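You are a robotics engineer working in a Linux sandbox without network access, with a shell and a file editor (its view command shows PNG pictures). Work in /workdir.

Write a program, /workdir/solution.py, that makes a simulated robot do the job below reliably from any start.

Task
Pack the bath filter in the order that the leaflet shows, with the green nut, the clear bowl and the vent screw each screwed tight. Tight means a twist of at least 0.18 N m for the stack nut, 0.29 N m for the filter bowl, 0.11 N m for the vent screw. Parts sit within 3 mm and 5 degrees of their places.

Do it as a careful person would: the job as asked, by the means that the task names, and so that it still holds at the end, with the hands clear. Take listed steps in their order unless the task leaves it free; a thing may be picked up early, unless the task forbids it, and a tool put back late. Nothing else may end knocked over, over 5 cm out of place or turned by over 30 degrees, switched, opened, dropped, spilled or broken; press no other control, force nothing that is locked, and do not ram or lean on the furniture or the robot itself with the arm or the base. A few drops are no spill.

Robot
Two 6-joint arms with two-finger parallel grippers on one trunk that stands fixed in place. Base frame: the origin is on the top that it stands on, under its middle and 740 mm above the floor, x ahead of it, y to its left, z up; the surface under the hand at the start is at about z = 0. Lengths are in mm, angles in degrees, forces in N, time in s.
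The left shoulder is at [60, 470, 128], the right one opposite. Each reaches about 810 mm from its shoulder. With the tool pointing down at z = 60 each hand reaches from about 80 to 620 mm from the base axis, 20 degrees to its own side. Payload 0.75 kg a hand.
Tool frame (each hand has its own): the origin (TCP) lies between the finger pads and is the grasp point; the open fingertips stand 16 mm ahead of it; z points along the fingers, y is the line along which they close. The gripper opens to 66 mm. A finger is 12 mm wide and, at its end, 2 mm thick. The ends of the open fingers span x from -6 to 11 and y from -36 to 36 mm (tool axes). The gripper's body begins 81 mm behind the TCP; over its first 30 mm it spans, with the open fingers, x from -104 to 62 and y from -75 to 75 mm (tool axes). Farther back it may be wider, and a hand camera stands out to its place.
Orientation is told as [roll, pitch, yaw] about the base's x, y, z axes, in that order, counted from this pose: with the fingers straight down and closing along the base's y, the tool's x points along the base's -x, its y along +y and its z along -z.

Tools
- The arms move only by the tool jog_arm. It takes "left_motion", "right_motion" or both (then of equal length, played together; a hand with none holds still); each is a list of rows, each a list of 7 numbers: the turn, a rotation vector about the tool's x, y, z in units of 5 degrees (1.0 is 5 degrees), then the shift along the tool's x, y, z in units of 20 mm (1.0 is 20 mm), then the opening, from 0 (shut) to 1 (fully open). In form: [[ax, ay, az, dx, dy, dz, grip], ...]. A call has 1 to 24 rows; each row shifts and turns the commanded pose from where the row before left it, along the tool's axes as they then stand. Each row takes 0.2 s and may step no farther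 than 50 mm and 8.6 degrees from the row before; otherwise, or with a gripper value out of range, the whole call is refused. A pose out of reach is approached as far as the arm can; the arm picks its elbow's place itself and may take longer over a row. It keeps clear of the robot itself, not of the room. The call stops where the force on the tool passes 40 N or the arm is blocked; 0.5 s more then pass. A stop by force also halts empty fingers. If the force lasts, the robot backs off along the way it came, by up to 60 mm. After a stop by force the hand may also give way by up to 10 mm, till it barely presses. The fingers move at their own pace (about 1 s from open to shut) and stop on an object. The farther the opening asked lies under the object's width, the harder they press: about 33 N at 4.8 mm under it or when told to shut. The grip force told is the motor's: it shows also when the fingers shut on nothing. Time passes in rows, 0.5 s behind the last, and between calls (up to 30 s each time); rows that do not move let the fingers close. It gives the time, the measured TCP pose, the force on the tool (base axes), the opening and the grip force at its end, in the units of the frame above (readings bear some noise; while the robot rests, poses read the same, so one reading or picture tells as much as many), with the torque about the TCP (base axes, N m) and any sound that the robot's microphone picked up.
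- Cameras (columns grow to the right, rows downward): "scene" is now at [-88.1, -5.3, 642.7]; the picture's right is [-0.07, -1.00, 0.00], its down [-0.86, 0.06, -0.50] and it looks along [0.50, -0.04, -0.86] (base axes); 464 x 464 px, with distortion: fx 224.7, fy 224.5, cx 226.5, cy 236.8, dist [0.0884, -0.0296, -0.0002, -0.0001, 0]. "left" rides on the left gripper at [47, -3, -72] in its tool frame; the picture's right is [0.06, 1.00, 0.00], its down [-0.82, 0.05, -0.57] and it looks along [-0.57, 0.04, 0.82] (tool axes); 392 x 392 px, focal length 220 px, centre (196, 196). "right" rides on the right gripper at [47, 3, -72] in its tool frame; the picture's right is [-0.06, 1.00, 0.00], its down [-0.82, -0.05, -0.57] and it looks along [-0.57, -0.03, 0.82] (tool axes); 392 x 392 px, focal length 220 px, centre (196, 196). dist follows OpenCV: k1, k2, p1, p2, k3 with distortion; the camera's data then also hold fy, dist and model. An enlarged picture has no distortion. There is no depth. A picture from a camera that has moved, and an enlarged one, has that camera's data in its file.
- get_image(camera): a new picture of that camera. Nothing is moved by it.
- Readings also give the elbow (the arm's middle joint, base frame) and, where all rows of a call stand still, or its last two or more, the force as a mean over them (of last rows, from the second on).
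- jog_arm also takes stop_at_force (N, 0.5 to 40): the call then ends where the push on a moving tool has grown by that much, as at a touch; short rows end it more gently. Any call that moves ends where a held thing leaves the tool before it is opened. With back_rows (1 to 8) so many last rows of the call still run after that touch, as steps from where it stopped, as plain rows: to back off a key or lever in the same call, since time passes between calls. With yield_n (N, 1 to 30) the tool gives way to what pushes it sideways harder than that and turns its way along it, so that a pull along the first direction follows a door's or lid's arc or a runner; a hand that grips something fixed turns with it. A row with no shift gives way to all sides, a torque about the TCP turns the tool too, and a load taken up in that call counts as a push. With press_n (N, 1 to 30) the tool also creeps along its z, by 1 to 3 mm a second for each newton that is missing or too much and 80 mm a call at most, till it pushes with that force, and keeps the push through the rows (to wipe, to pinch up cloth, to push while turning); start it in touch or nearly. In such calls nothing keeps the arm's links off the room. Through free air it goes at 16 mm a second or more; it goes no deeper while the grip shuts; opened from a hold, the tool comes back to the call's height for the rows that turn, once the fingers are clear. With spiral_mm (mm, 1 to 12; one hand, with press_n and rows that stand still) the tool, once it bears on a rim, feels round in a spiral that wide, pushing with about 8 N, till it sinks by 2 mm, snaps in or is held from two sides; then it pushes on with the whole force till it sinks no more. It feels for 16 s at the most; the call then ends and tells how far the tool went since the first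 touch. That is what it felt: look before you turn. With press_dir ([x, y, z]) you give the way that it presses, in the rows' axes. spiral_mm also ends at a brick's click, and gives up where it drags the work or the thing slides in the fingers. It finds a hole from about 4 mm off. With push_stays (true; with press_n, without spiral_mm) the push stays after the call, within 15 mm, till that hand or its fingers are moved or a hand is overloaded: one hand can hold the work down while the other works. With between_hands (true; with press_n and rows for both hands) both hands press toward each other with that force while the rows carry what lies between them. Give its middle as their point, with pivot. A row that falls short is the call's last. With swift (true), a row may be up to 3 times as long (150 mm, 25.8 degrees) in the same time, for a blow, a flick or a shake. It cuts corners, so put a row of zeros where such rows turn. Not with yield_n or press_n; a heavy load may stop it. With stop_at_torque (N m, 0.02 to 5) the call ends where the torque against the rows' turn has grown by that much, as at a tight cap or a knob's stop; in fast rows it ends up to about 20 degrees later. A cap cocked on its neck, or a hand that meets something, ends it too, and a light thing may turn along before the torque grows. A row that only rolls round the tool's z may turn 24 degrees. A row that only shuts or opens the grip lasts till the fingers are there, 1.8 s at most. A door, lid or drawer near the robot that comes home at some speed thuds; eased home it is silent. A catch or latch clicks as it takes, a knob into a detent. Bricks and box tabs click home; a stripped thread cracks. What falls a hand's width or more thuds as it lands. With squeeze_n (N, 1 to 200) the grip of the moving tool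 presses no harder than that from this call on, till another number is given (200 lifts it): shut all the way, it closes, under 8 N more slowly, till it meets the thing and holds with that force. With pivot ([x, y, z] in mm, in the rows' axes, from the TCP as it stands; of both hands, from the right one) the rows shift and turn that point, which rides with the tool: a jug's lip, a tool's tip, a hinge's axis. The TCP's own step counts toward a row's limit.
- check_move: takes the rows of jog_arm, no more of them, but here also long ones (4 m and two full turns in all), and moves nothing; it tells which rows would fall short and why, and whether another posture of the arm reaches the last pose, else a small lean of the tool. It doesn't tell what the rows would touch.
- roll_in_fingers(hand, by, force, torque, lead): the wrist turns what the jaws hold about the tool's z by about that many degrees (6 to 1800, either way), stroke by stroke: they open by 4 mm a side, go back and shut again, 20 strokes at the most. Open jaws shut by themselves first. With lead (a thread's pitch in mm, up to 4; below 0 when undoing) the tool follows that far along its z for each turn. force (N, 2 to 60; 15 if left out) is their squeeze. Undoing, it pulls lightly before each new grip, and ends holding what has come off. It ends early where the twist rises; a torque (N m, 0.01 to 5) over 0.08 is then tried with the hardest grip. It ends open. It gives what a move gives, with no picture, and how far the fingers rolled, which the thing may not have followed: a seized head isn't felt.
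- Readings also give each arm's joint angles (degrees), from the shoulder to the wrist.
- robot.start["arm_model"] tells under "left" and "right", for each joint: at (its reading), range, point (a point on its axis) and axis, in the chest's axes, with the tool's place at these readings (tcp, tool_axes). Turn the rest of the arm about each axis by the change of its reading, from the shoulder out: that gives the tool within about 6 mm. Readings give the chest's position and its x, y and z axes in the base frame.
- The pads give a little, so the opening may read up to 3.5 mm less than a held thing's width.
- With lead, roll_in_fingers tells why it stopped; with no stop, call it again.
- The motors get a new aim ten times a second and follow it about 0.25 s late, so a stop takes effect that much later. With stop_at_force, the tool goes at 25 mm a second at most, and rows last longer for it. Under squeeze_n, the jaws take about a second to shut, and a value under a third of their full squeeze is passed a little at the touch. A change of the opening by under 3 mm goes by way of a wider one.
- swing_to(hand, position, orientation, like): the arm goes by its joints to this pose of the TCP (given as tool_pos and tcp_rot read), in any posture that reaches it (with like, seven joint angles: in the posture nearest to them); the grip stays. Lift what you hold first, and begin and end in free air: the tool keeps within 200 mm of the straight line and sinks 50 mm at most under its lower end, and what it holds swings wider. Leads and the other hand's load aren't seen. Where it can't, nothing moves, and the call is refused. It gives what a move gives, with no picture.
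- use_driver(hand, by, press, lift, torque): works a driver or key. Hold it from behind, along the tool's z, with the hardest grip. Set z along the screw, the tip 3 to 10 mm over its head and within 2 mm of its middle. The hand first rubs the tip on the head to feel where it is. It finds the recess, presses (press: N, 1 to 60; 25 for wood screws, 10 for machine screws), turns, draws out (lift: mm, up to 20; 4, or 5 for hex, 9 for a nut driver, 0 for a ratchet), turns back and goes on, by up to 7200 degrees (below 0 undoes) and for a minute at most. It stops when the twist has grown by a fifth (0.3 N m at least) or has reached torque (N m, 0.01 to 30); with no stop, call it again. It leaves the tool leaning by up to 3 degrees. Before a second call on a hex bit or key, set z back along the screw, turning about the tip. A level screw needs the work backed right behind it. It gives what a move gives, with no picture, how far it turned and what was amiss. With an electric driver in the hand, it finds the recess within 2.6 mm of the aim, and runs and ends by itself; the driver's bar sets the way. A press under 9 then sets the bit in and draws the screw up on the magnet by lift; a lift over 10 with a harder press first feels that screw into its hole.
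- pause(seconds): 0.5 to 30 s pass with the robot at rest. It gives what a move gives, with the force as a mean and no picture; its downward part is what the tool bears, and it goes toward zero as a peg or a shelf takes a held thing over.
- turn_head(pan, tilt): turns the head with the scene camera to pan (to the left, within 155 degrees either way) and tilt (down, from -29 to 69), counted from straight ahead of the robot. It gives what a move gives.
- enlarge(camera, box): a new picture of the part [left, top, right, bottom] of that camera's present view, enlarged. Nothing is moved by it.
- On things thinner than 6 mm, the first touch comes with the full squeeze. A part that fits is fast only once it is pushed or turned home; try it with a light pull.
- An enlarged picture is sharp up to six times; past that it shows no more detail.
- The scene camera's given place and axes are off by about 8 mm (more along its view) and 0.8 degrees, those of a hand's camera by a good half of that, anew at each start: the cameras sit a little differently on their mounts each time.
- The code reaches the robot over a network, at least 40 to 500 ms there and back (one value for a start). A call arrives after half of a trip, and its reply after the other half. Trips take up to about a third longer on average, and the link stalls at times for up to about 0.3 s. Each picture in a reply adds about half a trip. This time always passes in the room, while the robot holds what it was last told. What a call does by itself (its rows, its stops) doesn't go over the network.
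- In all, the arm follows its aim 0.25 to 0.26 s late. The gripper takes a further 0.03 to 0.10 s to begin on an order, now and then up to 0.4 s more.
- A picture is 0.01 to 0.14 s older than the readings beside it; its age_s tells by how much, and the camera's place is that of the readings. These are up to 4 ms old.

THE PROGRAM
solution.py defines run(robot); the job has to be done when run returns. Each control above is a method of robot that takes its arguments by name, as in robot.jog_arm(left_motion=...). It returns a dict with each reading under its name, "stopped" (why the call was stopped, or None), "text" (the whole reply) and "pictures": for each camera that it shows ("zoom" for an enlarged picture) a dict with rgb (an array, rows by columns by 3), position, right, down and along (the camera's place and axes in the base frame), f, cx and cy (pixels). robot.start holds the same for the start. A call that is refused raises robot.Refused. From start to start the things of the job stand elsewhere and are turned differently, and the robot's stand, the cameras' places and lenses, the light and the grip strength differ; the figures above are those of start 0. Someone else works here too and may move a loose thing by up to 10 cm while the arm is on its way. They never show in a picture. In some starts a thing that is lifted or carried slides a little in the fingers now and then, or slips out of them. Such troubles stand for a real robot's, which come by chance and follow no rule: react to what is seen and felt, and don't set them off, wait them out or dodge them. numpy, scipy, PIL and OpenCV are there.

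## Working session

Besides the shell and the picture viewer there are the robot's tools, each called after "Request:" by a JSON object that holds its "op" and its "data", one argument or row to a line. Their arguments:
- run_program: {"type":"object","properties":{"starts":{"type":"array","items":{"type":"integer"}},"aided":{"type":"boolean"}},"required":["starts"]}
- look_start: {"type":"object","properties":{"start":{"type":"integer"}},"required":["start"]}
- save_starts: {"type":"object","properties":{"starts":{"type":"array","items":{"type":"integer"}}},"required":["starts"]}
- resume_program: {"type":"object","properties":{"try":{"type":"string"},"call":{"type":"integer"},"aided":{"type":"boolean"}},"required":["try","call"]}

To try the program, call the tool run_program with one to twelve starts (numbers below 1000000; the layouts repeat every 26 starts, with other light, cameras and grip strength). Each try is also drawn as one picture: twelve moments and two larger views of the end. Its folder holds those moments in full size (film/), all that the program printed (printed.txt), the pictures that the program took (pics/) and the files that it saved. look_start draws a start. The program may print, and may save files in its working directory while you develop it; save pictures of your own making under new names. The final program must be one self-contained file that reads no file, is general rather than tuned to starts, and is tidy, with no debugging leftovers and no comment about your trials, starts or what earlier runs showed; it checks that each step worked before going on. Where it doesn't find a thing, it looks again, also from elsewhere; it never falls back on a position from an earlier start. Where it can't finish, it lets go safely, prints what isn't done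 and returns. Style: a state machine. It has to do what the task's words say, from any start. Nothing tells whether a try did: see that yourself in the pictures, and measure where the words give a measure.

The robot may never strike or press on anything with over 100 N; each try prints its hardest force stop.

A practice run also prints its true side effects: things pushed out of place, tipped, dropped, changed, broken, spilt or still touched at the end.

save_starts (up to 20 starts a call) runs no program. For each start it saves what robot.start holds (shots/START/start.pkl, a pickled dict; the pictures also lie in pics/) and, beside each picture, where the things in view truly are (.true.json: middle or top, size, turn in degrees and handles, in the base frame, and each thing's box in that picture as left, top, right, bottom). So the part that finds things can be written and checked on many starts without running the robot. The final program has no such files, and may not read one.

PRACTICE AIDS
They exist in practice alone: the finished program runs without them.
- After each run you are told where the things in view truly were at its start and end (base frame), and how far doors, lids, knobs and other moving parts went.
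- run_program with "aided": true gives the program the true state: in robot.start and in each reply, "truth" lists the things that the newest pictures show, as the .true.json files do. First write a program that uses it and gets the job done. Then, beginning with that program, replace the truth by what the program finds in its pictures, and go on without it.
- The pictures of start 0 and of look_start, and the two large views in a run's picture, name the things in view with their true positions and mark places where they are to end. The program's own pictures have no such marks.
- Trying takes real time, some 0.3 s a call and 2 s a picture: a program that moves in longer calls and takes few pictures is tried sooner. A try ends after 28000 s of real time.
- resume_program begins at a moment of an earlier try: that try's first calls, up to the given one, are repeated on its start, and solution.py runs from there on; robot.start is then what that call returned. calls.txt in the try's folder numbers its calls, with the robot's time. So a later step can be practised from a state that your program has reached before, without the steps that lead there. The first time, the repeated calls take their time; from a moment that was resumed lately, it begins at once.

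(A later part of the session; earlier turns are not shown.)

```bash
cd /workdir && cat src/c_calib.py src/d_world.py src/e_arm.py
```

```text
# ---------------------------------------------------------------------------- calibration


class ArmModel:
    """How an arm's true pose differs from the read one, and where its camera truly sits."""

    # Joint offsets, give of the three pitch joints per N m, shift and turn of the camera, shift of the foot.
    SPREAD = np.r_[0.8, 0.5, 0.6, 3.0, 3.0, 3.0, 0.04, 0.1, 0.25, 6.0, 6.0, 6.0, 0.3, 0.3, 0.3, 9.0, 2.5, 2.5]

    def __init__(self, hand):
        self.hand = hand
        side = 1 if hand == "right" else -1
        along, right = unit(np.array([-0.5741, -0.0343 * side, 0.8181])), np.array([-0.0597 * side, 0.9982, 0])
        down = unit(np.cross(along, right))
        self.mount = np.array([47.5, 2.87 * side, -71.5]), np.stack([np.cross(down, along), down, along], 1)
        self.values = np.zeros(len(self.SPREAD))

    def joint_error(self, q, values=None):
        values = self.values if values is None else values
        error = values[:6].copy()
        error[[1, 2, 4]] += values[6:9] * gravity_load(self.hand, q)[[1, 2, 4]]
        return error

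    def true_pose(self, q, values=None):
        values = self.values if values is None else values
        p, axes = forward(self.hand, q + self.joint_error(q, values))
        return p + values[15:], axes

    def joints_for(self, p, axes):
        """The read joint angles at which the tool truly has this pose."""
        q = inverse(self.hand, p - self.values[15:], axes)
        return q - self.joint_error(q - self.values[:6])

    def camera(self, p, axes, values=None):
        values = self.values if values is None else values
        return p + axes @ (self.mount[0] + values[9:12]), axes @ turn(values[12:15]) @ self.mount[1]

    def place(self, view, values=None):
        view.tool = self.true_pose(view.joints, values)
        view.eye, view.axes = self.camera(*view.tool, values)


class SceneModel:
    """How the scene camera's true place differs from the told one."""

    SPREAD = np.r_[8.0, 8.0, 10.0, 0.8, 0.8, 0.8]

    def __init__(self):
        self.values = np.zeros(6)

    def place(self, view, values=None):
        values = self.values if values is None else values
        view.eye, view.axes = view.told[0] + view.told[1] @ values[:3], view.told[1] @ turn(values[3:])


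@dataclass(eq=False)
class Sighting:
    """A part's middle in the frame of the camera that saw it."""
    view: View
    kind: str
    local: np.ndarray
    quality: float

    def spot(self):
        return on_level(self.view.eye, self.view.eye + self.view.axes @ self.local, SHAPES[self.kind].middle)


@dataclass(eq=False)
class Part:
    kind: str
    centre: np.ndarray
    sightings: list = field(default_factory=list)

    @property
    def shape(self):
        return SHAPES.get(self.kind, BOWL)

    def block(self):
        return Block(at_height(self.centre, 0), self.centre[2] + self.shape.half, self.shape.radius)


def sight(view, **where):
    return [Sighting(view, fit.kind, view.local(fit.centre), fit.visible * fit.support)
            for fit in find_parts(view, **where)]


def adjust(models, parts):
    """Fits the cameras' errors and the parts' places to all sightings together."""
    parts = [part for part in parts if len({s.view for s in part.sightings}) > 1]
    pairs = [(i, s) for i, part in enumerate(parts) for s in part.sightings]
    views = list({s.view: None for _, s in pairs})
    which_part = np.array([i for i, _ in pairs])
    which_view = np.array([views.index(s.view) for _, s in pairs])
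    seen = np.array([s.local for _, s in pairs])
    ray = unit(seen)
    across = unit(np.cross(ray, [0, 1, 0]))
    sigma = np.array([(0.12 + 0.3 / s.view.focal[0] * s.local[2]) / s.quality ** 2
                      * (3 if s.kind == "seal ring" else 1) for _, s in pairs])
    whiten = np.stack([across, np.cross(ray, across), ray * (sigma / (0.08 * norm(seen)))[:, None]], 1)
    whiten /= sigma[:, None, None]
    ends = np.cumsum([0] + [len(m.values) for m in models.values()])
    spans = {name: slice(a, b) for name, a, b in zip(models, ends, ends[1:])}
    spread = np.concatenate([m.SPREAD for m in models.values()])
    heights = np.array([[SHAPES[part.kind].middle] for part in parts])
    placed = {}

    def residual(x):
        for name, model in models.items():
            if not np.array_equal(placed.get(name), x[spans[name]]):
                placed[name] = x[spans[name]].copy()
                for view in views:
                    if view.camera == name:
                        model.place(view, placed[name])
        centres = np.hstack([x[ends[-1]:].reshape(-1, 2), heights])[which_part]
        eyes, axes = np.array([v.eye for v in views])[which_view], np.array([v.axes for v in views])[which_view]
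        error = np.einsum("nij,nj->ni", whiten, np.einsum("ni,nij->nj", centres - eyes, axes) - seen)
        size = np.maximum(norm(error), 1e-6)
        tempered = error * (np.sqrt(4 * np.log1p(size ** 2 / 4)) / size)[:, None]
        return np.r_[tempered.ravel(), x[:ends[-1]] / spread]

    start = np.concatenate([m.values for m in models.values()] + [part.centre[:2] for part in parts])
    result = least_squares(residual, start, method="trf", max_nfev=25, diff_step=None)
    for name, model in models.items():
        model.values = result.x[spans[name]]
    for part, xy, z in zip(parts, result.x[ends[-1]:].reshape(-1, 2), heights):
        part.centre = np.r_[xy, z]
    return norm(residual(result.x)[:3 * len(pairs)].reshape(-1, 3))


def common_shift(sightings, parts):
    """The shift that lays most of one picture's sightings on known parts."""
    gaps = np.array([(part.centre - s.spot())[:2] for s in sightings for part in parts if part.kind == s.kind]
                    or np.zeros((0, 2)))
    gaps = gaps[norm(gaps) < 70]
    if not len(gaps):
        return np.zeros(3)
    close = norm(gaps[:, None] - gaps[None]) < 14
    return np.r_[gaps[close[np.argmax(close.sum(1) - norm(gaps) / 100)]].mean(0), 0]


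def gather(sightings, parts, gate, shift=0.0, add=True):
    """Adds each sighting to the nearest part of its kind, or makes a new part of it."""
    for s in sightings:
        spot = s.spot() + shift
        near = min((p for p in parts if p.kind == s.kind), key=lambda p: norm(p.centre - spot), default=None)
        if near and norm(near.centre - spot) < gate:
            near.sightings.append(s)
        elif add:
            parts.append(Part(s.kind, spot, [s]))


def calibrate(models, views):
    """Calibrates all cameras from pictures of the loose parts; gives these and the typical misfit."""
    parts = []
    for view in views:
        models[view.camera].place(view)
        if view.camera == "scene":
            gather(sight(view), parts, 15)
    for view in views:
        if view.camera != "scene":
            sightings = sight(view)
            gather(sightings, parts, 22, common_shift(sightings, parts), add=False)
    adjust(models, parts)
    sightings = []
    for view in views:
        models[view.camera].place(view)
        sightings += sight(view)
    sightings.sort(key=lambda s: -s.quality)
    for gate in (15, 8):
        parts = []
        gather(sightings, parts, gate)
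        misfit = adjust(models, parts)
        for view in views:
            models[view.camera].place(view)
    return best_parts(parts), np.median(misfit)


def best_parts(parts):
    """Of each kind, as many of the best seen as the job has."""
    ranked = sorted(parts, key=lambda part: -sum(s.quality ** 4 for s in part.sightings))
    return [part for kind, shape in SHAPES.items() for part in [p for p in ranked if p.kind == kind][:shape.count]]


# ---------------------------------------------------------------------------- what is in the way

LEAFLET_SLANT = 0.54


def box_points(xs, ys, zs, spacing=11.0):
    """Points on the faces of a box."""
    axes = [np.linspace(a, b, int((b - a) / spacing) + 2) for a, b in (xs, ys, zs)]
    grid = np.stack(np.meshgrid(*axes), -1).reshape(-1, 3)
    return grid[((grid == grid.min(0)) | (grid == grid.max(0))).any(1)]


# In the tool frame: the finger rail, the camera, the bracket opposite it, and the wrist.
HAND_BODY = np.vstack([box_points((-24, 29), (-75, 75), (-111, -81)),
                       [47, 0, -72] + box_points((-21, 21), (-21, 21), (-23, 0)) @ about_y(-35).T,
                       box_points((-120, -60), (-35, 35), (-135, -89), 18),
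                       box_points((-35, 35), (-35, 35), (-225, -111), 28)])
FINGER_BODY = np.array([[x, y, z] for z in (16.5, 12, 6, 0, -10, -20, -32, -44, -56, -68)
                        for x in np.linspace(np.interp(z, (-60, -20, 16.5), (-28, -9, -6)),
                                             np.interp(z, (-60, -20, 16.5), (33, 15, 8.5)), 3)
                        for y in (0, np.interp(z, (-60, -20, 16.5), (26, 21, 2)))])


def hand_points(p, axes, opening):
    finger = FINGER_BODY + [0, opening / 2, 0]
    return p + np.vstack([finger, finger * [1, -1, 1], HAND_BODY]) @ axes.T


@dataclass(eq=False)
class Block:
    """An upright obstacle: a box with rounded corners, which may lean back along its x."""
    centre: np.ndarray
    top: float
    radius: float = 0.0
    half: tuple = (0.0, 0.0)
    axes: np.ndarray = field(default_factory=lambda: np.eye(3))
    slant: float = 0.0

    def distance(self, points):
        local = (points - self.centre) @ self.axes
        x = np.maximum(np.abs(local[:, 0] - self.slant * points[:, 2]) - self.half[0], 0)
        aside = np.hypot(x, np.maximum(np.abs(local[:, 1]) - self.half[1], 0)) - self.radius
        above = points[:, 2] - self.top
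        return np.where((aside > 0) & (above > 0), np.hypot(aside, above), np.maximum(aside, above))


def paper(colour):
    """Where a picture has the warm white of card and paper."""
    r, g, b = np.moveaxis(colour, -1, 0)
    return (g > 1.2) | ((g > 1.05) & (r - b > 0.045))


def leaflet_blocks(view):
    """The leaflets that stand in a row at the back of the bench, leaning away."""
    xs, ys, zs = np.arange(400, 660, 3.0), np.arange(-600, 600, 6.0), np.arange(10, 150, 4.0)
    floor = np.stack(np.meshgrid(xs, ys, [0.0], indexing="ij"), -1)[:, :, 0]
    white = paper(view.sample(view.colour, view.project(floor))).mean(1)
    front = xs[ndimage.gaussian_filter1d(white, 2.0, order=1).argmax()] - 3
    sheet = np.stack(np.broadcast_arrays(front + LEAFLET_SLANT * zs[:, None], ys, zs[:, None]), -1)
    columns = ndimage.binary_closing(paper(view.sample(view.colour, view.project(sheet))).mean(0) > 0.15, np.ones(7))
    runs = [ys[run] for run in ndimage.find_objects(ndimage.label(columns)[0])]
    return [Block(np.array([front + 100, run.mean(), 0]), 285, 2, (98, np.ptp(run) / 2 + 6), slant=LEAFLET_SLANT - 0.03)
            for run in runs if len(run) > 12]


def clutter_map(views):
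    """Where on the bench the pictures agree that something lies."""
    votes = seen = None
    for view in views:
        plan = Plan(view, 6.0)
        if votes is None:
            votes, seen = np.zeros((2,) + plan.points.shape[:2])
        colour = plan.lay(view.colour)
        r, g, b = np.moveaxis(colour, 2, 0)
        votes[plan.cut] += plan.valid * (paper(colour) | (g < 0.5) | (np.abs(r - b) > 0.17 * g))
        seen[plan.cut] += plan.valid
    return plan.points, ndimage.binary_opening(votes >= 0.55 * seen, np.ones((2, 2)))


class World:
    """The head, the loose parts and everything else that a hand has to keep clear of."""

    CLUTTER_TOP = 15.0

    def __init__(self, head, leaflets):
        self.head, self.leaflets = head, leaflets
        self.parts = []
        self.filter = [Block(head.centre, ROD_TOP + 1, ROD_RADIUS)]
        self.rest = []
        self.clutter = None

    def map_clutter(self, views):
        """Notes what lies on the bench besides the head and the parts."""
        points, taken = clutter_map(views)
        rings = [part.centre for part in self.parts if part.kind == "seal ring"]
        self.rest = [Block(at_height(ring, 0), 12, 1, (21, 35), self.head.axes) for ring in rings]
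        known = self.fixed()[:4] + [part.block() for part in self.parts] + [Block(at_height(ring, 0), 12, 44) for ring in rings]
        for block in known:
            taken &= block.distance(at_height(points.reshape(-1, 3), -99)).reshape(taken.shape) > 7
        self.clutter = (ndimage.distance_transform_edt(~taken) - 0.5) * Plan.CELL

    def notice(self, view, **where):
        """Brings the loose parts up to date with a picture; gives those that it shows."""
        shown = []
        for sighting in sorted(sight(view, **where), key=lambda s: -s.quality):
            spot = sighting.spot()
            ray = np.linspace(spot, on_level(view.eye, spot, min(view.eye[2], ROD_TOP)), 20)
            if min(block.distance(ray).min() for block in self.filter + self.leaflets) < 0:
                continue
            part = min((p for p in self.parts if p.kind == sighting.kind), key=lambda p: norm(p.centre - spot), default=None)
            if part is None or norm(part.centre - spot) > 25:
                if sighting.quality < 0.6:
                    continue
                part = Part(sighting.kind, spot)
                self.parts.append(part)
            elif norm(part.centre - spot) > 0.02 * norm(spot - view.eye):
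                part.centre = spot
            shown.append(part)
        return shown

    def fixed(self):
        centre, axes = self.head.centre, self.head.axes
        return [Block(centre, BOX_TOP + 2, 1, (44, 44), axes), Block(centre, 9, 1, (12, 68), axes),
                *(Block(centre + axes @ [55, y, 0], 23, 7, (9, 0), axes) for y in (-23, 23)),
                Block(centre, BOSS_TOP + 1, BOSS_RADIUS), *self.filter, *self.rest, *self.leaflets,
                Block(np.zeros(3), 60, 46), Block(np.zeros(3), 650, 26),
                *(Block(at_height(shoulder, 0), top, radius) for shoulder in SHOULDER.values()
                  for top, radius in ((12, 104), (80, 74), (170, 58)))]

    def distances(self, points, but=None, far=np.inf):
        """How far each point is from the nearest obstacle, up to `far`."""
        low, high = points.min(0), points.max(0)
        middle, size = (low + high)[None] / 2, norm(high - low) / 2
        least = np.full(len(points), far)
        for block in self.fixed() + [part.block() for part in self.parts if part is not but]:
            if block.top + far > low[2] and block.distance(middle)[0] < 1.2 * size + far:
                least = np.minimum(least, block.distance(points))
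        if self.clutter is not None and low[2] < self.CLUTTER_TOP + far:
            cells = (points[:, :2] - [BENCH_X[0], BENCH_Y[0]]) / Plan.CELL
            aside = ndimage.map_coordinates(self.clutter, cells.T, order=1, mode="nearest")
            least = np.minimum(least, np.maximum(aside, points[:, 2] - self.CLUTTER_TOP))
        return least

    def arm_clearance(self, arm, q, opening, load=None, but=None):
        """The clearance of an arm at these read joint angles; `load` are points of a held part in the tool frame."""
        p, axes = arm.model.true_pose(q)
        elbow, wrist = chain(arm.hand, q)[:2]
        points = hand_points(p, axes, opening)
        body_height = points[2 * len(FINGER_BODY):, 2].min()
        if load is not None:
            points = np.vstack([points, p + load @ axes.T])
        forearm = np.linspace(elbow, wrist, 12)
        return min(self.distances(points, but, 40.0).min(), body_height, self.distances(forearm, but, 75.0).min() - 35)


# ---------------------------------------------------------------------------- the arms


class Arm:
    """One arm, moved in true poses. It leads each joint by its sag and its friction."""

    ROW_SHIFT, ROW_TURN, ROWS = 36.0, 6.5, 24

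    def __init__(self, robot, hand):
        self.robot, self.hand = robot, hand
        self.model = ArmModel(hand)
        self.grip = 1.0
        self.command = None
        self.trim = np.zeros((2, 6))
        self.note(robot.start)
        p, axes = forward(hand, self.q)
        self.camera_bias = robot.start["pictures"][hand]["position"] - p - axes @ self.model.mount[0]

    def note(self, reply):
        """Takes over the readings of a reply."""
        self.q = inverse(self.hand, np.array(reply[self.hand + "_tool_pos"]), from_rpy(reply[self.hand + "_tcp_rot"]))
        self.opening = reply[self.hand + "_width"]
        self.moment = np.array(reply[self.hand + "_moment"])
        if reply["stopped"]:
            self.command = None
        return reply

    @property
    def pose(self):
        return self.model.true_pose(self.q)

    def joints_of_camera(self, eye, axes):
        tool = axes @ self.model.mount[1].T
        return inverse(self.hand, eye - self.camera_bias - tool @ self.model.mount[0], tool)

    def lead(self, q, sense):
        """The joint command under which the joints, moving in these senses, come to rest at q."""
        load = gravity_load(self.hand, q)
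        sag = [0, 0.09, 0, 0, 0, 0] + load * [0, 0.14, 0.12, 0, 0.3, 0]
        friction = [0.13, 0.16, 0, 0.12, 0.12, 0.11] + np.abs(load) * [0, 0.09, 0.08, 0, 0, 0]
        rising = (1 + sense) / 2
        return q - sag + sense * friction + rising * self.trim[1] + (1 - rising) * self.trim[0]

    def resume(self):
        """Makes the commanded pose known again after a call that chose its own."""
        p, axes = forward(self.hand, self.lead(self.q, np.zeros(6)))
        self.note(self.robot.swing_to(hand=self.hand, position=p.tolist(), orientation=to_rpy(axes).tolist()))
        self.command = p, axes

    def rows_to(self, p, axes):
        """Rows that take the command to this read pose."""
        p0, axes0 = self.command
        step = turn_vector(axes0.T @ axes)
        count = int(max(norm(p - p0) / 49, norm(step) / 8.5)) + 1
        self.command = p, axes
        return [np.r_[step / count / 5, (p - p0) @ axes0 @ turn(step * k / count) / count / 20, self.grip].tolist()
                for k in range(count)]

    def send(self, rows, **options):
        for first in range(0, len(rows), self.ROWS):
            reply = self.note(self.robot.jog_arm(**{self.hand + "_motion": rows[first:first + self.ROWS]}, **options))
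            if reply["stopped"]:
                break
        return reply

    def follow(self, joints, learn=0.3, **options):
        """Passes through these read joint angles, one to a row."""
        if self.command is None:
            self.resume()
        rows, at = [], self.q
        for q in joints:
            sense = np.where(np.abs(q - at) > 0.012, np.sign(q - at), 0)
            at = np.where(sense != 0, q, at)
            rows += self.rows_to(*forward(self.hand, self.lead(q, sense)))
        reply = self.send(rows, **options)
        if not reply["stopped"]:
            miss = np.clip(q - self.q, -0.4, 0.4)
            self.trim = np.clip(self.trim + learn * miss * np.array([sense < 0, sense > 0]), -0.8, 0.8)
        return reply

    def nudge(self, shift, rows=1, **options):
        """Shifts the fingertips a little by the joints that stick least; a coordinate given as nan is left free."""
        bound = ~np.isnan(shift)

        def tip(q):
            p, axes = forward(self.hand, q)
            return (p + FINGERTIP * axes[:, 2])[bound]

        jacobian = np.array([(tip(self.q + 0.1 * e) - tip(self.q)) / 0.1 for e in np.eye(6)]).T
        ease = np.diag([1, 0, bound[2], 0, bound[0], 0]) + 1e-4 * np.eye(6)
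        change = ease @ jacobian.T @ np.linalg.solve(jacobian @ ease @ jacobian.T, shift[bound])
        return self.follow([self.q + change * (k + 1) / rows for k in range(rows)], **options)

    def line(self, p, axes=None, step=12.0):
        """Read joint angles along the straight line from here to a true pose."""
        p0, axes0 = self.pose
        change = np.zeros(3) if axes is None else turn_vector(axes0.T @ axes)
        count = int(max(norm(p - p0) / step, norm(change) / self.ROW_TURN)) + 1
        return [self.model.joints_for(p0 + t * (p - p0), axes0 @ turn(t * change))
                for t in np.arange(1, count + 1) / count]

    def move(self, p, axes=None, step=12.0, **options):
        return self.follow(self.line(p, axes, step), **options)

    def sweep(self, stations):
        """Goes by the joints through these read joint angles, easing in and out."""
        stations = np.array([self.q, *stations])
        lengths = [max(np.abs(b - a).sum() / 2 / self.ROW_TURN, np.abs(b - a).max() / self.ROW_TURN,
                       norm(forward(self.hand, b)[0] - forward(self.hand, a)[0]) / self.ROW_SHIFT, 1e-3)
                   for a, b in zip(stations, stations[1:])]
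        marks = np.r_[0, np.cumsum(lengths)]
        count = int(marks[-1]) + 3
        pace = np.cumsum(np.minimum(np.minimum(np.arange(count) + 1, count - np.arange(count)), 2.5))
        return self.follow(np.array([np.interp(pace / pace[-1] * marks[-1], marks, column) for column in stations.T]).T)

    def set_opening(self, width, **options):
        """Moves the fingers alone; 0 shuts them as hard as they can."""
        self.grip = float(np.clip(width / FULL_OPENING, 0, 1))
        return self.send([[0, 0, 0, 0, 0, 0, self.grip]], **options)
```

```bash
cd /workdir && cat src/f_plan.py src/g_job.py
```

```text
# ---------------------------------------------------------------------------- planning

STACK = ("grid disc", "felt pad", "grid disc", "carbon pad", "grid disc", "felt pad",
         "grid disc", "carbon pad", "grid disc", "felt pad", "press disc")
LEAFLET_ORDER = ("seal ring", *STACK, "stack nut", "filter bowl", "vent screw")

# A hand that leans this much lets the rod pass between its finger rail and its bracket.
THREADING_LEAN = 24.0
HOVER_GAP = 32.0
LOOK_HEIGHT = 45.0


@dataclass
class Hold:
    """How a hand holds an upright part: the tool's axes at heading 0, and the part's middle in the tool frame."""
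    arm: Arm
    part: Part
    attitude: np.ndarray
    seat: np.ndarray
    opening: float

    def pose(self, centre, heading):
        axes = about_z(heading) @ self.attitude
        return centre - axes @ self.seat, axes

    def joints(self, centre, heading):
        return self.arm.model.joints_for(*self.pose(centre, heading))

    def part_pose(self):
        """Where the held part is now, and its axes."""
        p, axes = self.arm.pose
        return p + axes @ self.seat, axes @ self.attitude.T

    def correct(self, fit):
        """Takes over how a picture shows the part lying in the fingers."""
        p, axes = self.arm.pose
        self.seat = (fit.centre - p) @ axes
        tilted = self.attitude @ axes.T @ fit.axes[:, 2]
        self.attitude = turn(np.cross(tilted, UP) / np.sinc(angle_between(tilted, UP) / 180) * 180 / np.pi) @ self.attitude

    def load(self):
        """Points of the held part in the tool frame."""
        shape = self.part.shape
        heights = np.linspace(-shape.half, shape.half, int(shape.half / 8) + 2)
        return self.seat + np.vstack([circle(shape.radius, z, 12).points for z in heights]) @ self.attitude


def fingertip_hold(arm, part, lean, spin=0.0, gap=6.0):
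    """The hold in which the fingertips reach down the part's side almost to its lower edge."""
    axes = leaning(0, lean, spin)
    corners = np.array([[-6, 0, FINGERTIP], [8.4, 0, FINGERTIP + 0.5]]) @ axes.T
    lowest = corners[:, 2].min()
    pinch = axes @ [2.0, 0, FINGERTIP - 2]
    depth = {"filter bowl": 32.0, "vent screw": 13.0}.get(part.kind, 2 * part.shape.half - 1.0)
    if part.kind == "seal ring" and part.centre[2] > 8:
        depth = 5.0
    if part.kind == "filter bowl":
        pinch = axes @ [1.0, 0, FINGERTIP - 10]
    middle = at_height(pinch, lowest + depth - part.shape.half)
    return Hold(arm, part, axes, middle @ axes, min(2 * (part.shape.radius + gap), FULL_OPENING))


def headings_about(hand, point, step=10):
    """Headings, beginning with the one in which the arm stretches to the point."""
    return [(outward(hand, point) + side * off, off) for off in range(0, 181, step) for side in ((1, -1) if off % 180 else (1,))]


def best_heading(world, hold, centre, heights, enough):
    """The heading that leaves most room with the part's middle at these heights over `centre`."""
    best = -np.inf, None
    for heading, off in headings_about(hold.arm.hand, centre):
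        bonus = -off / 60
        if best[0] >= enough + bonus:
            break
        joints = [hold.joints(centre + height * UP, heading) for height in heights]
        if all(in_range(q) for q in joints):
            room = min(world.arm_clearance(hold.arm, q, hold.opening, but=hold.part) for q in joints)
            if min(room, enough) + bonus > best[0]:
                best = min(room, enough) + bonus, heading
    return best


def best_grasp(world, holds):
    """Of these holds, the one that leaves most room for picking its part up: room, heading, hold."""
    options = [(*best_heading(world, hold, hold.part.centre, (0, 20, LOOK_HEIGHT), 8), hold) for hold in holds]
    return max(options, key=lambda option: option[0], default=(-np.inf, None, None))


def free_spots(world, part, near):
    """Places on the bench with room all round for this part, the nearest first."""
    grid = np.stack(np.meshgrid(np.arange(110, 470, 15.0), np.arange(-350, 220, 15.0), [part.shape.half]), -1).reshape(-1, 3)
    room = np.minimum(world.distances(at_height(grid, -99), but=part) - part.shape.radius, 45)
    order = np.argsort(norm(grid - near) - 8 * room)
    return [grid[k] for k in order if room[k] > 10 and norm(grid[k] - part.centre) > 25]


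def within_reach(hand, p, axes):
    """Joint angles for a read pose, drawn in toward the shoulder as far as the arm's reach demands."""
    inward = unit(at_height(SHOULDER[hand] - p, 0))
    for pull in range(0, 400, 10):
        q = inverse(hand, p + pull * inward, axes)
        if q[2] >= JOINT_RANGE[0, 2]:
            break
    return np.clip(q, *JOINT_RANGE)


def route(world, arm, goal, opening, hold=None):
    """Stations on a free way to these joint angles: straight if that is clear, else over the top."""
    options = {"load": hold.load(), "but": hold.part} if hold else {}

    def room(stations):
        least = np.inf
        for a, b in zip([arm.q, *stations], stations):
            for q in np.linspace(a, b, int(np.abs(b - a).max() / 2.5) + 2):
                way = min(norm(forward(arm.hand, q)[0] - end) for end in ends)
                wanted = min(tight + 0.3 * way, 28.0)
                least = min(least, world.arm_clearance(arm, q, opening, **options) - wanted)
                if least <= best[0]:
                    return least
        return least

    def raised(q, height, pull):
        p, axes = forward(arm.hand, q)
        return within_reach(arm.hand, at_height(p, max(p[2], height)) + pull * unit(at_height(SHOULDER[arm.hand] - p, 0)), axes)

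    ends = [forward(arm.hand, q)[0] for q in (arm.q, goal)]
    tight = min(world.arm_clearance(arm, q, opening, **options) for q in (arm.q, goal)) - 2
    ways = [[goal]]
    for height in (110, 205, 250, 310):
        ways += [[raised(arm.q, height, 0), raised(goal, height, 0), goal],
                 [raised(arm.q, height, 0), raised((arm.q + goal) / 2, height, 90), raised(goal, height, 0), goal]]
    best = -np.inf, None
    for way in ways:
        best = max(best, (room(way), way), key=lambda option: option[0])
        if best[0] >= 0:
            break
    return best[1]


# ---------------------------------------------------------------------------- the job


class Cameras:
    """Takes pictures and places them by the calibration."""

    def __init__(self, robot, arms):
        self.robot, self.arms = robot, arms
        self.models = {"scene": SceneModel(), **{hand: arm.model for hand, arm in arms.items()}}
        self.bench = dict.fromkeys(self.models, np.full(3, 140.0))

    def placed(self, picture, camera):
        view = View(picture, camera, self.arms.get(camera))
        self.models[camera].place(view)
        return view

    def picture(self, camera):
        reply = self.robot.get_image(camera=camera)
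        view = self.placed(reply["pictures"][camera], camera)
        if view.joints is not None:
            self.arms[camera].q = view.joints
        colour = view.bench_colour()
        if colour is not None:
            self.bench[camera] = colour
        view.balance(self.bench[camera])
        return view

    def closer(self, view, point, radius):
        """An enlarged picture of what lies within `radius` of the point in that view."""
        half = int(np.clip(radius * view.pixels_per_mm(point), view.size / 12, view.size / 2))
        u, v = np.clip(view.project(point), half, view.size - half).astype(int).tolist()
        reply = self.robot.enlarge(camera=view.camera, box=[u - half, v - half, u + half, v + half])
        zoom = self.placed(reply["pictures"]["zoom"], view.camera)
        if zoom.joints is not None:
            zoom.joints = view.joints
            self.models[view.camera].place(zoom)
            zoom.axes = view.axes @ view.told[1].T @ zoom.told[1]
        zoom.balance(view.bench_colour_in(zoom))
        return zoom


# Where the right hand looks from, counted from the head: x, y, z, lean, and the x, y that its camera turns to.
SURVEY = ((-30, -260, 225, 10, -250, -150), (10, -140, 215, -5, -100, 0), (-60, -170, 215, 20, 0, 0),
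          (-170, -170, 235, -12, 0, -230), (-220, -90, 215, 8, 100, 0), (-130, -60, 215, 0, 0, 0),
          (-160, 20, 215, 25, 0, 0), (0, -30, 225, 22, -200, 0))


class Job:
    """The state machine. Each state is a method that returns the next one."""

    def __init__(self, robot):
        self.robot = robot
        self.arms = {hand: Arm(robot, hand) for hand in HANDS}
        self.cameras = Cameras(robot, self.arms)
        self.world = None
        self.step = self.tries = 0
        self.hold = None
        self.heading = None
        self.busy = None

    @property
    def kind(self):
        return LEAFLET_ORDER[self.step]

    def park(self, arm):
        goal = arm.model.joints_for(np.array([280, SHOULDER[arm.hand][1], 320]), leaning(0, 0))
        arm.sweep(route(self.world, arm, goal, arm.opening) if self.world else [goal])

    def travel(self, arm, goal, opening, hold=None):
        if self.busy not in (None, arm):
            self.park(self.busy)
        self.busy = arm
        return arm.sweep(route(self.world, arm, goal, opening, hold))

    def other(self, arm):
        return next(other for other in self.arms.values() if other is not arm)

    def watch(self, arm, height=200.0):
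        """Brings this hand's camera to look at the rod's end from the side."""
        axis = self.world.head.centre
        heading = outward(arm.hand, axis)
        axes = leaning(heading, 40)
        eye = at_height(axis - 250 * about_z(heading)[:, 0], height)
        arm.grip = 1.0
        arm.sweep(route(self.world, arm, arm.model.joints_for(eye - axes @ arm.model.mount[0], axes), FULL_OPENING))

    def measure(self):
        """Finds the held part from both hands' cameras, in the frame of the rod."""
        hold, arm, head = self.hold, self.hold.arm, self.world.head
        views = []
        for hand in (arm.hand, self.other(arm).hand):
            view = self.cameras.picture(hand)
            centre, axes = hold.part_pose()
            zoom = self.cameras.closer(view, centre - 14 * UP, 45)
            screens = [fingers(*arm.pose, arm.opening), solid([(21, 0, self.stack_top)], head.centre)]
            zoom.screens = screens + [solid(sections(hold.part.kind), centre, axes, 3.0)]
            rod = register(zoom, head)
            self.log("rod", rod and ((rod.centre - head.centre) @ about_z(self.heading), rod.visible, rod.support), view=zoom, fit=head)
            zoom.screens = screens
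            views.append(zoom)
        fit = fit_held(views, hold.part.kind, centre, axes)
        for view in views:
            self.log("rod", view=view, fit=fit)
        self.log("held", arm.opening, fit and ((fit.centre - centre) @ about_z(self.heading), fit.tilt, fit.visible, fit.support))
        return fit

    @property
    def stack_top(self):
        return BOSS_TOP + 8 * min(max(self.step - 1, 0), len(STACK))

    def overview(self, pan):
        self.robot.turn_head(pan=pan, tilt=56)
        whole = self.cameras.picture("scene")
        return whole, [self.cameras.closer(whole, np.array([x, y, 0.0]), 190) for x in (430, 150) for y in (130, -110, -350)]

    def look_around(self, arm, head):
        side = 1 if arm.hand == "right" else -1
        views = []
        for x, y, z, lean, look_x, look_y in SURVEY:
            p = head + [x, side * y, z]
            heading = outward(arm.hand, p)
            spin = (heading - bearing([look_x - x, side * (look_y - y)]) + 180) % 360 - 180
            arm.sweep([within_reach(arm.hand, p, leaning(heading, lean, np.clip(spin, -150, 150)))])
            views.append(self.cameras.picture(arm.hand))
        self.park(arm)
        return views

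    def survey(self):
        for arm in self.arms.values():
            self.park(arm)
        whole, views = self.overview(-15)
        head = find_head(views)
        for arm in self.arms.values():
            views += self.look_around(arm, at_height(head.centre, 0))
        parts, misfit = calibrate(self.cameras.models, views)
        self.cameras.models["scene"].place(whole)
        head = find_head(views)
        head = fit_outline(views, "rod", at_height(head.centre, 0), head.axes, 2.0, (2, 2, 0), yaw=1.0, by_colour=False)
        self.world = World(head, leaflet_blocks(whole))
        bowl = find_bowl(views)
        self.world.parts = parts + ([Part("filter bowl", at_height(bowl.centre, BOWL.middle))] if bowl else [])
        for part in parts:
            part.sightings = []
        self.world.map_clutter(views)
        self.log("misfit", misfit, "head", head.centre, head.support, [(p.kind[:4], p.centre[:2].round()) for p in self.world.parts])
        return self.choose

    def seat_height(self):
        if self.kind == "seal ring":
            return BOX_TOP + 1.6 + SHAPES[self.kind].half
        return BOSS_TOP + 8 * (self.step - 1) + SHAPES[self.kind].half

    def hover(self, part):
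        return self.world.head.centre + (ROD_TOP + HOVER_GAP + part.shape.half) * UP

    def working_holds(self, part):
        """The holds in which this part can be put in its place."""
        lean = THREADING_LEAN if self.step < 12 else 8
        holds = [fingertip_hold(arm, part, lean) for arm in sorted(self.arms.values(), key=lambda arm: arm is not self.busy)]
        return [hold for hold in holds if in_range(hold.joints(self.hover(part), outward(hold.arm.hand, self.hover(part))))]

    def miss(self, goal):
        return goal - self.hold.part_pose()[0]

    def bring(self, goal, step=8.0):
        return self.hold.arm.move(*self.hold.pose(goal, self.heading), step=step)

    def centre_on(self, goal, tolerance):
        for _ in range(4):
            miss = self.miss(goal)
            self.log("  centre", miss @ about_z(self.heading))
            if norm(miss[:2]) < tolerance:
                break
            self.hold.arm.nudge(0.85 * miss * [1, 1, np.nan])

    def sink_to(self, goal, step=6.0):
        reply = self.bring(goal, step)
        for _ in range(2):
            miss = self.miss(goal)
            self.log("  sink", miss @ about_z(self.heading))
            if not -4 < miss[2] < -0.8:
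                break
            reply = self.hold.arm.nudge(miss * [np.nan, np.nan, 0.9], learn=0.1)
        return reply

    def holding(self):
        return abs(self.hold.arm.opening - 2 * self.hold.part.shape.radius + 2.5) < 5

    def choose(self):
        self.tries += 1
        if self.tries > 8:
            return None
        parts = [part for part in self.world.parts if part.kind == self.kind]
        if not parts:
            return self.search
        room, self.heading, self.hold = best_grasp(self.world, [hold for part in parts for hold in self.working_holds(part)])
        self.aside = room < 2
        if self.aside:
            others = [fingertip_hold(arm, part, lean, spin, 5) for lean, spin in ((24, 0), (10, 0), (0, 0), (20, 180))
                      for part in parts for arm in self.arms.values()]
            room, self.heading, self.hold = best_grasp(self.world, others)
        self.log("choose", self.kind, self.hold.arm.hand, self.hold.part.centre, room, self.heading, self.aside)
        return self.approach if room > 0 else None

    def search(self):
        if self.busy:
            self.park(self.busy)
            self.busy = None
        whole, views = self.overview(-15)
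        for view in views:
            self.world.notice(view)
        self.log("search", [(p.kind[:4], p.centre[:2].round()) for p in self.world.parts], view=whole)
        return self.choose

    def approach(self):
        hold, arm, part = self.hold, self.hold.arm, self.hold.part
        arm.grip = hold.opening / FULL_OPENING
        planned = part.centre
        self.travel(arm, hold.joints(planned + LOOK_HEIGHT * UP, self.heading), hold.opening)
        view = self.cameras.picture(arm.hand)
        known = len(self.world.parts)
        self.world.notice(view, around=planned, within=90)
        fit = fit_outline([view], part.kind, part.centre, spread=(6, 6, 3))
        self.log("look", fit and (fit.centre - planned, fit.visible, fit.support), [(p.kind, p.centre) for p in self.world.parts[known:]], view=view, fit=fit)
        if not fit or fit.support < 0.45:
            self.world.parts.remove(part)
            return self.choose if any(p.kind == part.kind for p in self.world.parts[known - 1:]) else self.search
        part.centre = on_level(view.eye, fit.centre, part.centre[2])
        return self.grasp if norm(part.centre - planned) < 4 and len(self.world.parts) == known else self.choose

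    def grasp(self):
        hold, arm, part = self.hold, self.hold.arm, self.hold.part
        self.bring(part.centre + (2 * part.shape.half + 4) * UP)
        view = self.cameras.picture(arm.hand)
        view.screens = [fingers(*view.tool, view.opening)]
        fit = fit_outline([view], part.kind, part.centre, reach=2.5, spread=(3, 3, 1.5), by_colour=False)
        self.log("rod", fit and (fit.centre - part.centre, fit.visible, fit.support), view=view, fit=fit)
        if not fit or fit.support < 0.5:
            return self.back_off
        part.centre = on_level(view.eye, fit.centre, part.centre[2])
        self.sink_to(part.centre)
        self.centre_on(part.centre, 2.5)
        if self.miss(part.centre)[2] < -3:
            return self.back_off
        arm.set_opening(0)
        self.log("shut", arm.opening, self.miss(part.centre))
        if not self.holding():
            return self.back_off
        reply = self.bring(part.centre + LOOK_HEIGHT * UP, 12)
        self.world.parts.remove(part)
        if reply["stopped"] or not self.holding():
            self.log("LOST on lifting", arm.opening, reply["stopped"])
            return self.back_off
        return self.set_aside if self.aside else self.carry

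    def back_off(self):
        arm = self.hold.arm
        arm.set_opening(self.hold.opening)
        arm.move(arm.pose[0] + 30 * UP)
        return self.choose if self.hold.part in self.world.parts else self.search

    def set_aside(self):
        hold, arm, part = self.hold, self.hold.arm, self.hold.part
        for spot in free_spots(self.world, part, self.world.head.centre - [120, 0, 0])[:30]:
            spot = at_height(spot, part.shape.middle if part.kind != "seal ring" else part.shape.half)
            room, heading = best_heading(self.world, hold, spot, (0, 20, LOOK_HEIGHT), 8)
            if room > 4 and best_grasp(self.world, self.working_holds(Part(part.kind, spot)))[0] > 4:
                break
        else:
            return None
        self.heading = heading
        self.log("aside", spot, heading)
        reply = self.travel(arm, hold.joints(spot + LOOK_HEIGHT * UP, heading), arm.opening, hold)
        if reply["stopped"] or not self.holding():
            self.log("LOST on the way aside", arm.opening, reply["stopped"])
            return self.back_off
        self.bring(spot + 9 * UP)
        self.sink_to(spot + 0.5 * UP)
        part.centre = spot
        self.world.parts.append(part)
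        return self.back_off

    def carry(self):
        hold, arm = self.hold, self.hold.arm
        self.heading = outward(arm.hand, self.hover(hold.part))
        reply = self.travel(arm, hold.joints(self.hover(hold.part), self.heading), arm.opening, hold)
        if reply["stopped"] or not self.holding():
            self.log("LOST on the way", arm.opening, reply["stopped"], arm.pose[0])
            return self.back_off
        return self.align

    def align(self):
        hold, arm, head = self.hold, self.hold.arm, self.world.head
        view = self.cameras.picture(arm.hand)
        centre, axes = hold.part_pose()
        zoom = self.cameras.closer(view, centre - 12 * UP, 45)
        fit = fit_held(zoom, hold.part.kind, centre, axes)
        rod = fit_outline([zoom], "rod", head.centre, head.axes, 2.0, (2, 2, 0.5), by_colour=False)
        self.log("held", arm.opening, fit and ((fit.centre - centre) @ about_z(self.heading), fit.tilt, fit.visible, fit.support))
        self.log("rod", rod and ((rod.centre - head.centre) @ about_z(self.heading), rod.visible, rod.support), view=zoom, fit=[rod, fit])
        if not fit or fit.support < 0.55:
            return None
        hold.correct(fit)
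        self.axis = rod.centre if rod and rod.support > 0.4 else head.centre
        return self.thread if self.step < 12 else None

    def thread(self):
        hold, arm = self.hold, self.hold.arm
        tip = self.axis + (ROD_TOP + hold.part.shape.half) * UP
        seat = at_height(self.axis, self.seat_height())
        if self.kind == "seal ring":
            tip = at_height(tip, BOSS_TOP + 2)
        self.bring(tip + 14 * UP)
        self.sink_to(tip + 4 * UP)
        for attempt in range(6):
            self.centre_on(tip, 0.5)
            view = self.cameras.picture(arm.hand)
            centre, axes = hold.part_pose()
            zoom = self.cameras.closer(view, centre - 20 * UP, 55)
            fit = fit_outline([zoom], hold.part.kind, centre, axes, 1.5, (2, 2, 2), tilt=3.0, by_colour=False)
            rod = fit_outline([zoom], "rod", self.axis, self.world.head.axes, 2.0, (1, 1, 0.5), by_colour=False)
            self.log("rod", fit and ((fit.centre - centre) @ about_z(self.heading), fit.tilt, fit.support), rod and ((rod.centre - self.axis) @ about_z(self.heading), rod.support), view=zoom, fit=[rod, fit])
            arm.nudge(self.miss(tip - 6 * UP), rows=5, learn=0)
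            self.log("entered", self.miss(tip - 6 * UP) @ about_z(self.heading))
            if self.miss(tip)[2] > 2.5:
                break
            self.log("BLOCKED", view=self.cameras.picture(arm.hand))
            arm.nudge(self.miss(tip + 4 * UP), rows=3, learn=0)
            tip = at_height(self.axis, tip[2]) + about_z(self.heading + 180 * attempt + 90 * (attempt // 2)) @ [1.2, 0, 0]
        else:
            return None
        for _ in range(3):
            if not self.sink_to(seat + UP, 7)["stopped"]:
                break
        return self.release

    def release(self):
        hold, arm = self.hold, self.hold.arm
        arm.set_opening(hold.opening)
        p, axes = arm.pose
        arm.move(p - 45 * axes[:, 2])
        view = self.cameras.picture(arm.hand)
        expected = at_height(self.world.head.centre, self.seat_height())
        fit = fit_outline([view], self.kind, expected, spread=(1, 1, 3))
        self.log("placed", fit and (fit.centre - expected, fit.visible, fit.support), view=view, fit=fit)
        arm.move(at_height(arm.pose[0] - 25 * axes[:, 2], max(arm.pose[0][2] + 25, 120)))
        self.world.filter = [Block(self.world.head.centre, ROD_TOP + 1, ROD_RADIUS),
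                             Block(self.world.head.centre, self.seat_height() + hold.part.shape.half, 21)]
        self.step += 1
        self.tries = 0
        return self.choose
```

```bash
cd /workdir && cat devrun.py xw.py x3.py; cat ed.py vv.py lib.py; ls runs | tail -20
```

```text
# ---- development harness
import pickle, os, traceback
np.set_printoptions(suppress=True, precision=2, linewidth=200)
class Counting:
    def __init__(s, robot): s._r = robot; s.n = 0; s.start = robot.start; s.Refused = robot.Refused; s.last = robot.start
    def __getattr__(s, k):
        f = getattr(s._r, k)
        def call(**kw):
            s.n += 1
            s.last = f(**kw)
            r = s.last
            with open('replies.txt', 'a') as fo:
                fo.write('%d %s %s %s\n' % (s.n, k, {a: (len(b) if 'motion' in a else b) for a, b in kw.items()}, ' '.join('%s=%s' % (a.replace('contact_', ''), r[a]) for a in r if a.split('_')[0] in HANDS and (a.split('_')[0] + '_motion' in kw or a.split('_')[0] == kw.get('hand')) and 'elbow' not in a)))
            if r.get('stopped'):
                with open('log.txt', 'a') as fo: fo.write('%4d STOP %s %s\n' % (s.n, k, r['stopped']))
            return s.last
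        return call
def _fmt(x):
    if isinstance(x, (float, np.floating)): return '%.2f' % x
    if isinstance(x, (tuple, list)): return '(' + ', '.join(map(_fmt, x)) + ')'
    return str(x)
def _log(self, *a, view=None, fit=None):
    tag = ''
    if view is not None:
        _log.k += 1; tag = ' [v%d]' % _log.k
        im = cv2.resize(np.clip(view.rgb, 0, 255).astype(np.uint8), None, fx=2, fy=2, interpolation=cv2.INTER_CUBIC)
        for f in (fit if isinstance(fit, list) else [fit]):
            if f:
                o = (rims if a[0] == 'rod' else part_outline)(f.kind, (view.eye - f.centre) @ f.axes); P = f.centre + o.points @ f.axes.T
                for u in np.clip(view.project(P[view.unscreened(P)]), -99, 999) * 2 - .5: cv2.circle(im, tuple(np.int32(u * 16)), 14, (255, 0, 0), -1, cv2.LINE_AA, 4)
        cv2.putText(im, '%d %s' % (_log.k, a[0]), (5, 25), 0, 0.8, (255, 255, 0), 2)
        cv2.imwrite('v%03d.jpg' % _log.k, im[..., ::-1])
        d = dict(view.__dict__); d['rgb'] = view.rgb.astype(np.uint8); d['colour'] = None; d['cues'] = {}; d['masks'] = {}; d['screens'] = []
        pickle.dump((d, [f and dict(f.__dict__) for f in (fit if isinstance(fit, list) else [fit])]), open('v%03d.pkl' % _log.k, 'wb'))
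    with open('log.txt', 'a') as f: f.write('%4d %6.1f ' % (self.robot.n, self.robot.last.get('clock', 0)) + ' '.join(map(_fmt, a)) + tag + '\n')
_log.k = 0
Job.log = _log
class _P(pickle.Pickler):
    def persistent_id(s, o):
        if isinstance(o, Counting): return 'robot'
        if isinstance(o, type) and o.__name__ in globals() and globals()[o.__name__] is o and o.__module__ == Job.__module__: return 'class:' + o.__name__
class _U(pickle.Unpickler):
    def persistent_load(s, k): return s.robot if k == 'robot' else globals()[k[6:]]
def run(robot):
    robot = Counting(robot)
    if RESUME:
        u = _U(open(RESUME, 'rb')); u.robot = robot
        job, name, robot.n = u.load()
        state = getattr(job, STATE or name)
    else:
        job = Job(robot); state = job.survey
    while state:
        job.log('==', state.__name__, job.step)
        _P(open('s%04d_%s.pkl' % (robot.n, state.__name__), 'wb')).dump((job, state.__name__, robot.n))
        try: state = state()
        except Exception:
            job.log(traceback.format_exc()); print(traceback.format_exc()[-600:]); break
    print('ended at step', job.step)
RESUME = STATE = None

def _watch(self, arm, z=150, dist=190, lean=50, off=0):
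    axis = at_height(self.world.head.centre, z)
    h = outward(arm.hand, axis) + off
    axes = leaning(h, lean)
    eye = axis - dist * about_z(h)[:, 0] + 10 * UP
    p = eye - axes @ arm.model.mount[0]
    q = arm.model.joints_for(p, axes)
    self.log('watch', q)
    arm.grip = 1
    arm.sweep(route(self.world, arm, q, 66))
def _shot(self, tag, z=150, r=45, hand='left'):
    v = self.cameras.picture(hand)
    zoom = self.cameras.closer(v, at_height(self.world.head.centre, z), r)
    self.log(tag, view=zoom)
    return zoom
def _roll(self, arm, **kw):
    r = arm.note(self.robot.roll_in_fingers(hand=arm.hand, **kw)); arm.command = None
    self.log('roll', kw, arm.pose[0] - self.world.head.centre, arm.q, ' | '.join(l for l in r['text'].split('\n') if not l.startswith(('left_', 'right_', 'chest', 'head'))))
    return r
Job.shot, Job.roll = _shot, _roll
def _spin(self, arm, q6, pace=8.0, drop=0.0, **kw):
    q0 = arm.q.copy(); n = int(abs(q6 - q0[5]) / pace) + 1
    p, axes = arm.pose
    q1 = arm.model.joints_for(p - drop * UP, axes) if drop else q0.copy()
    q1[5] = q6
    return arm.follow([q0 + (q1 - q0) * (k + 1) / n for k in range(n)], learn=0, **kw)
def _tw(self, tag, arm, r):
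    self.log(tag, arm.pose[0] - self.world.head.centre, 'q6', arm.q[5], 'M', arm.moment @ arm.pose[1][:, 2], 'w', arm.opening, r[arm.hand + '_grip_force'], r[arm.hand + '_contact_force'])
Job.spin, Job.tw = _spin, _tw
RESUME='/workdir/runs/021_start3/s0350_choose.pkl'; STATE='exp'
def exp(self):
    arm = self.arms['right']
    for a in self.arms.values(): a.note(self.robot.start); a.command = None
    arm.grip = 0
    z = 145.0
    for k in range(8):
        arm.set_opening(38)
        p, axes = arm.pose
        goal = self.world.head.centre + z * UP - 16.5 * axes[:, 2]
        arm.nudge(goal - p)
        self.spin(arm, -150)
        for _ in range(3):
            if abs((goal - arm.pose[0])[2]) > 0.8: arm.nudge(goal - arm.pose[0])
        self.tw('back', arm, arm.set_opening(0))
        r = self.spin(arm, 150, drop=1.0, stop_at_torque=0.1); self.tw('fore', arm, r)
        z = max(z - 1.04, 140)
        if r['stopped']: break
    self.shot('stroke %d' % k, 140, 35)
    for k in range(24):
        if arm.q[5] > 160 or k == 14:
            arm.set_opening(38); self.spin(arm, 0); arm.set_opening(0)
        r = self.spin(arm, arm.q[5] + 3 + abs(arm.moment[2]) * 8, pace=1.5); self.tw('more', arm, r)
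        if k % 3 == 0: self.shot('own %d %.0f' % (k, arm.q[5]), 142, 22, 'right')
        if 'crack' in r['text']: self.log(r['text'][-200:]); break
    arm.set_opening(66)
    arm.move(arm.pose[0] + 14 * UP); self.spin(arm, -30)
    for w in (66, 54, 44, 34, 24):
        arm.set_opening(w); v = self.shot('w %d' % w, 155, 45)
        p, axes = arm.pose
        self.log(arm.opening, v.project(np.array([p + axes @ [x, y * arm.opening / 2, zz] for y in (-1, 1) for x, zz in ((3, 16), (3, 20))])).ravel(), v.project(self.world.head.centre + 131.4 * UP))
Job.exp = exp
def rd(f): return open('/workdir/src/'+f).read()
def wr(f,s): open('/workdir/src/'+f,'w').write(s)
def sub(f,a,b,c=1):
    s=rd(f); assert a in s,(f,a); wr(f,s.replace(a,b,c))
def span(f,a,b,new):
    s=rd(f); i=s.index(a); j=s.index(b,i) if b else len(s); wr(f,s[:i]+new+s[j:])
import sys,cv2,numpy as np
# usage: vv.py cols size run:k,k,k ...
cols,size=int(sys.argv[1]),int(sys.argv[2]);ims=[]
for a in sys.argv[3:]:
    r,ks=a.split(':');r=r if '_' in r else r
    for k in ks.split(','):
        im=cv2.imread(f'/workdir/runs/{r}/v{int(k):03d}.jpg');ims.append(cv2.resize(im,(size,size),interpolation=cv2.INTER_AREA))
out=np.zeros((size*-(-len(ims)//cols),size*cols,3),np.uint8)
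for k,i in enumerate(ims): out[k//cols*size:k//cols*size+size,k%cols*size:k%cols*size+size]=i
cv2.imwrite('/workdir/v/a.png',out)
import sys,time,pickle,glob,os
os.environ['OMP_NUM_THREADS']='1';os.environ['OPENBLAS_NUM_THREADS']='1'
exec(compile(''.join(open(f).read() for f in sorted(glob.glob('/workdir/src/[a-z]_*.py'))),'/workdir/solution.py','exec'))
from PIL import Image
np.set_printoptions(suppress=True,linewidth=180,precision=2)
STARTS=[0,1,2,3,4,5,7,8,9,10,11,12]
class FakeRobot:
    def __init__(s,start): s.start=start
def getlog(s):
    L=pickle.load(open(sorted(glob.glob(f'/workdir/runs/01[3-5]_start{s}/log.pkl'))[0],'rb'))
    arms={h:Arm(FakeRobot(L['start']),h) for h in HANDS}
    models={'scene':SceneModel(),**{h:a.model for h,a in arms.items()}};last={}
    def mk(c,P,own=True):
        v=View(P,c,arms.get(c));models[c].place(v)
        if own:
            col=v.bench_colour();v.balance(col if col is not None else last[c].bench);last[c]=v
        else: v.balance(last[c].bench_colour_in(v))
        return v
    S=mk('scene',L['scene'])
    views=[mk(c,P,c!='scene') for c,P in L['views']];near=[(mk(c,P),mk(c,Z,False)) for c,P,Z in L['near']]
    return L,models,S,views,near
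def draw(v,lines,K=3,c=None,half=None,gain=1.2):
    im=cv2.resize(np.clip(v.rgb*gain,0,255).astype(np.uint8),None,fx=K,fy=K,interpolation=cv2.INTER_CUBIC)
    for L in lines:
        for u in np.clip(v.project(np.array(L,float)),-99,999)*K-.5: cv2.circle(im,tuple(np.int32(u*16)),12,(255,0,0),-1,cv2.LINE_AA,4)
    if c is not None:
        half=np.array(half)*np.ones(2,int);u=np.clip(v.project(np.array(c,float))*K,half,v.size*K-half).astype(int);im=im[u[1]-half[1]:u[1]+half[1],u[0]-half[0]:u[0]+half[0]]
    return im
def tile(ims,cols,path='/workdir/v/a.png'):
    h=max(i.shape[0] for i in ims);w=max(i.shape[1] for i in ims);out=np.zeros((h*-(-len(ims)//cols),w*cols,3),np.uint8)
    for k,i in enumerate(ims): out[k//cols*h:k//cols*h+i.shape[0],k%cols*w:k%cols*w+i.shape[1]]=i
    Image.fromarray(out).save(path)
def getcal(s):
    L,models,S,views,near=getlog(s)
    for k,v in pickle.load(open(f'/workdir/v/cal{s}.pkl','rb')).items(): models[k].values=v
    for v in [S]+views+[x for n in near for x in n]: models[v.camera].place(v)
    return L,models,S,views,near
def getview(run,k):
    d,fits=pickle.load(open(f'/workdir/runs/{run}/v{k:03d}.pkl','rb'))
    v=View.__new__(View);v.__dict__.update(d);v.rgb=v.rgb.astype(np.float32);v.balance(v.bench)
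    return v,[f and Fit(**f) for f in fits]
class _U(pickle.Unpickler):
    def persistent_load(s,k):
        if k=='robot': return None
        return globals()[k[6:]]
def getstate(run,name,n=None):
    fs=sorted(glob.glob(f'/workdir/runs/{run}/s*_{name}.pkl'))
    return [_U(open(f,'rb')).load() for f in fs]
def logged(run,tag):
    import re
    return [(int(l.split()[0]),int(re.search(r'\[v(\d+)\]',l).group(1))) for l in open(f'/workdir/runs/{run}/log.txt') if len(l.split())>2 and l.split()[2]==tag and '[v' in l]
017_start0
018_start0
019_start0
019_start2
020_start0
020_start1
020_start3
020_start4
020_start5
020_start6
021_start0
021_start3
021_start5
021_start6
022_start3
023_start3
024_start3
025_start3
026_start3
027_start3
```

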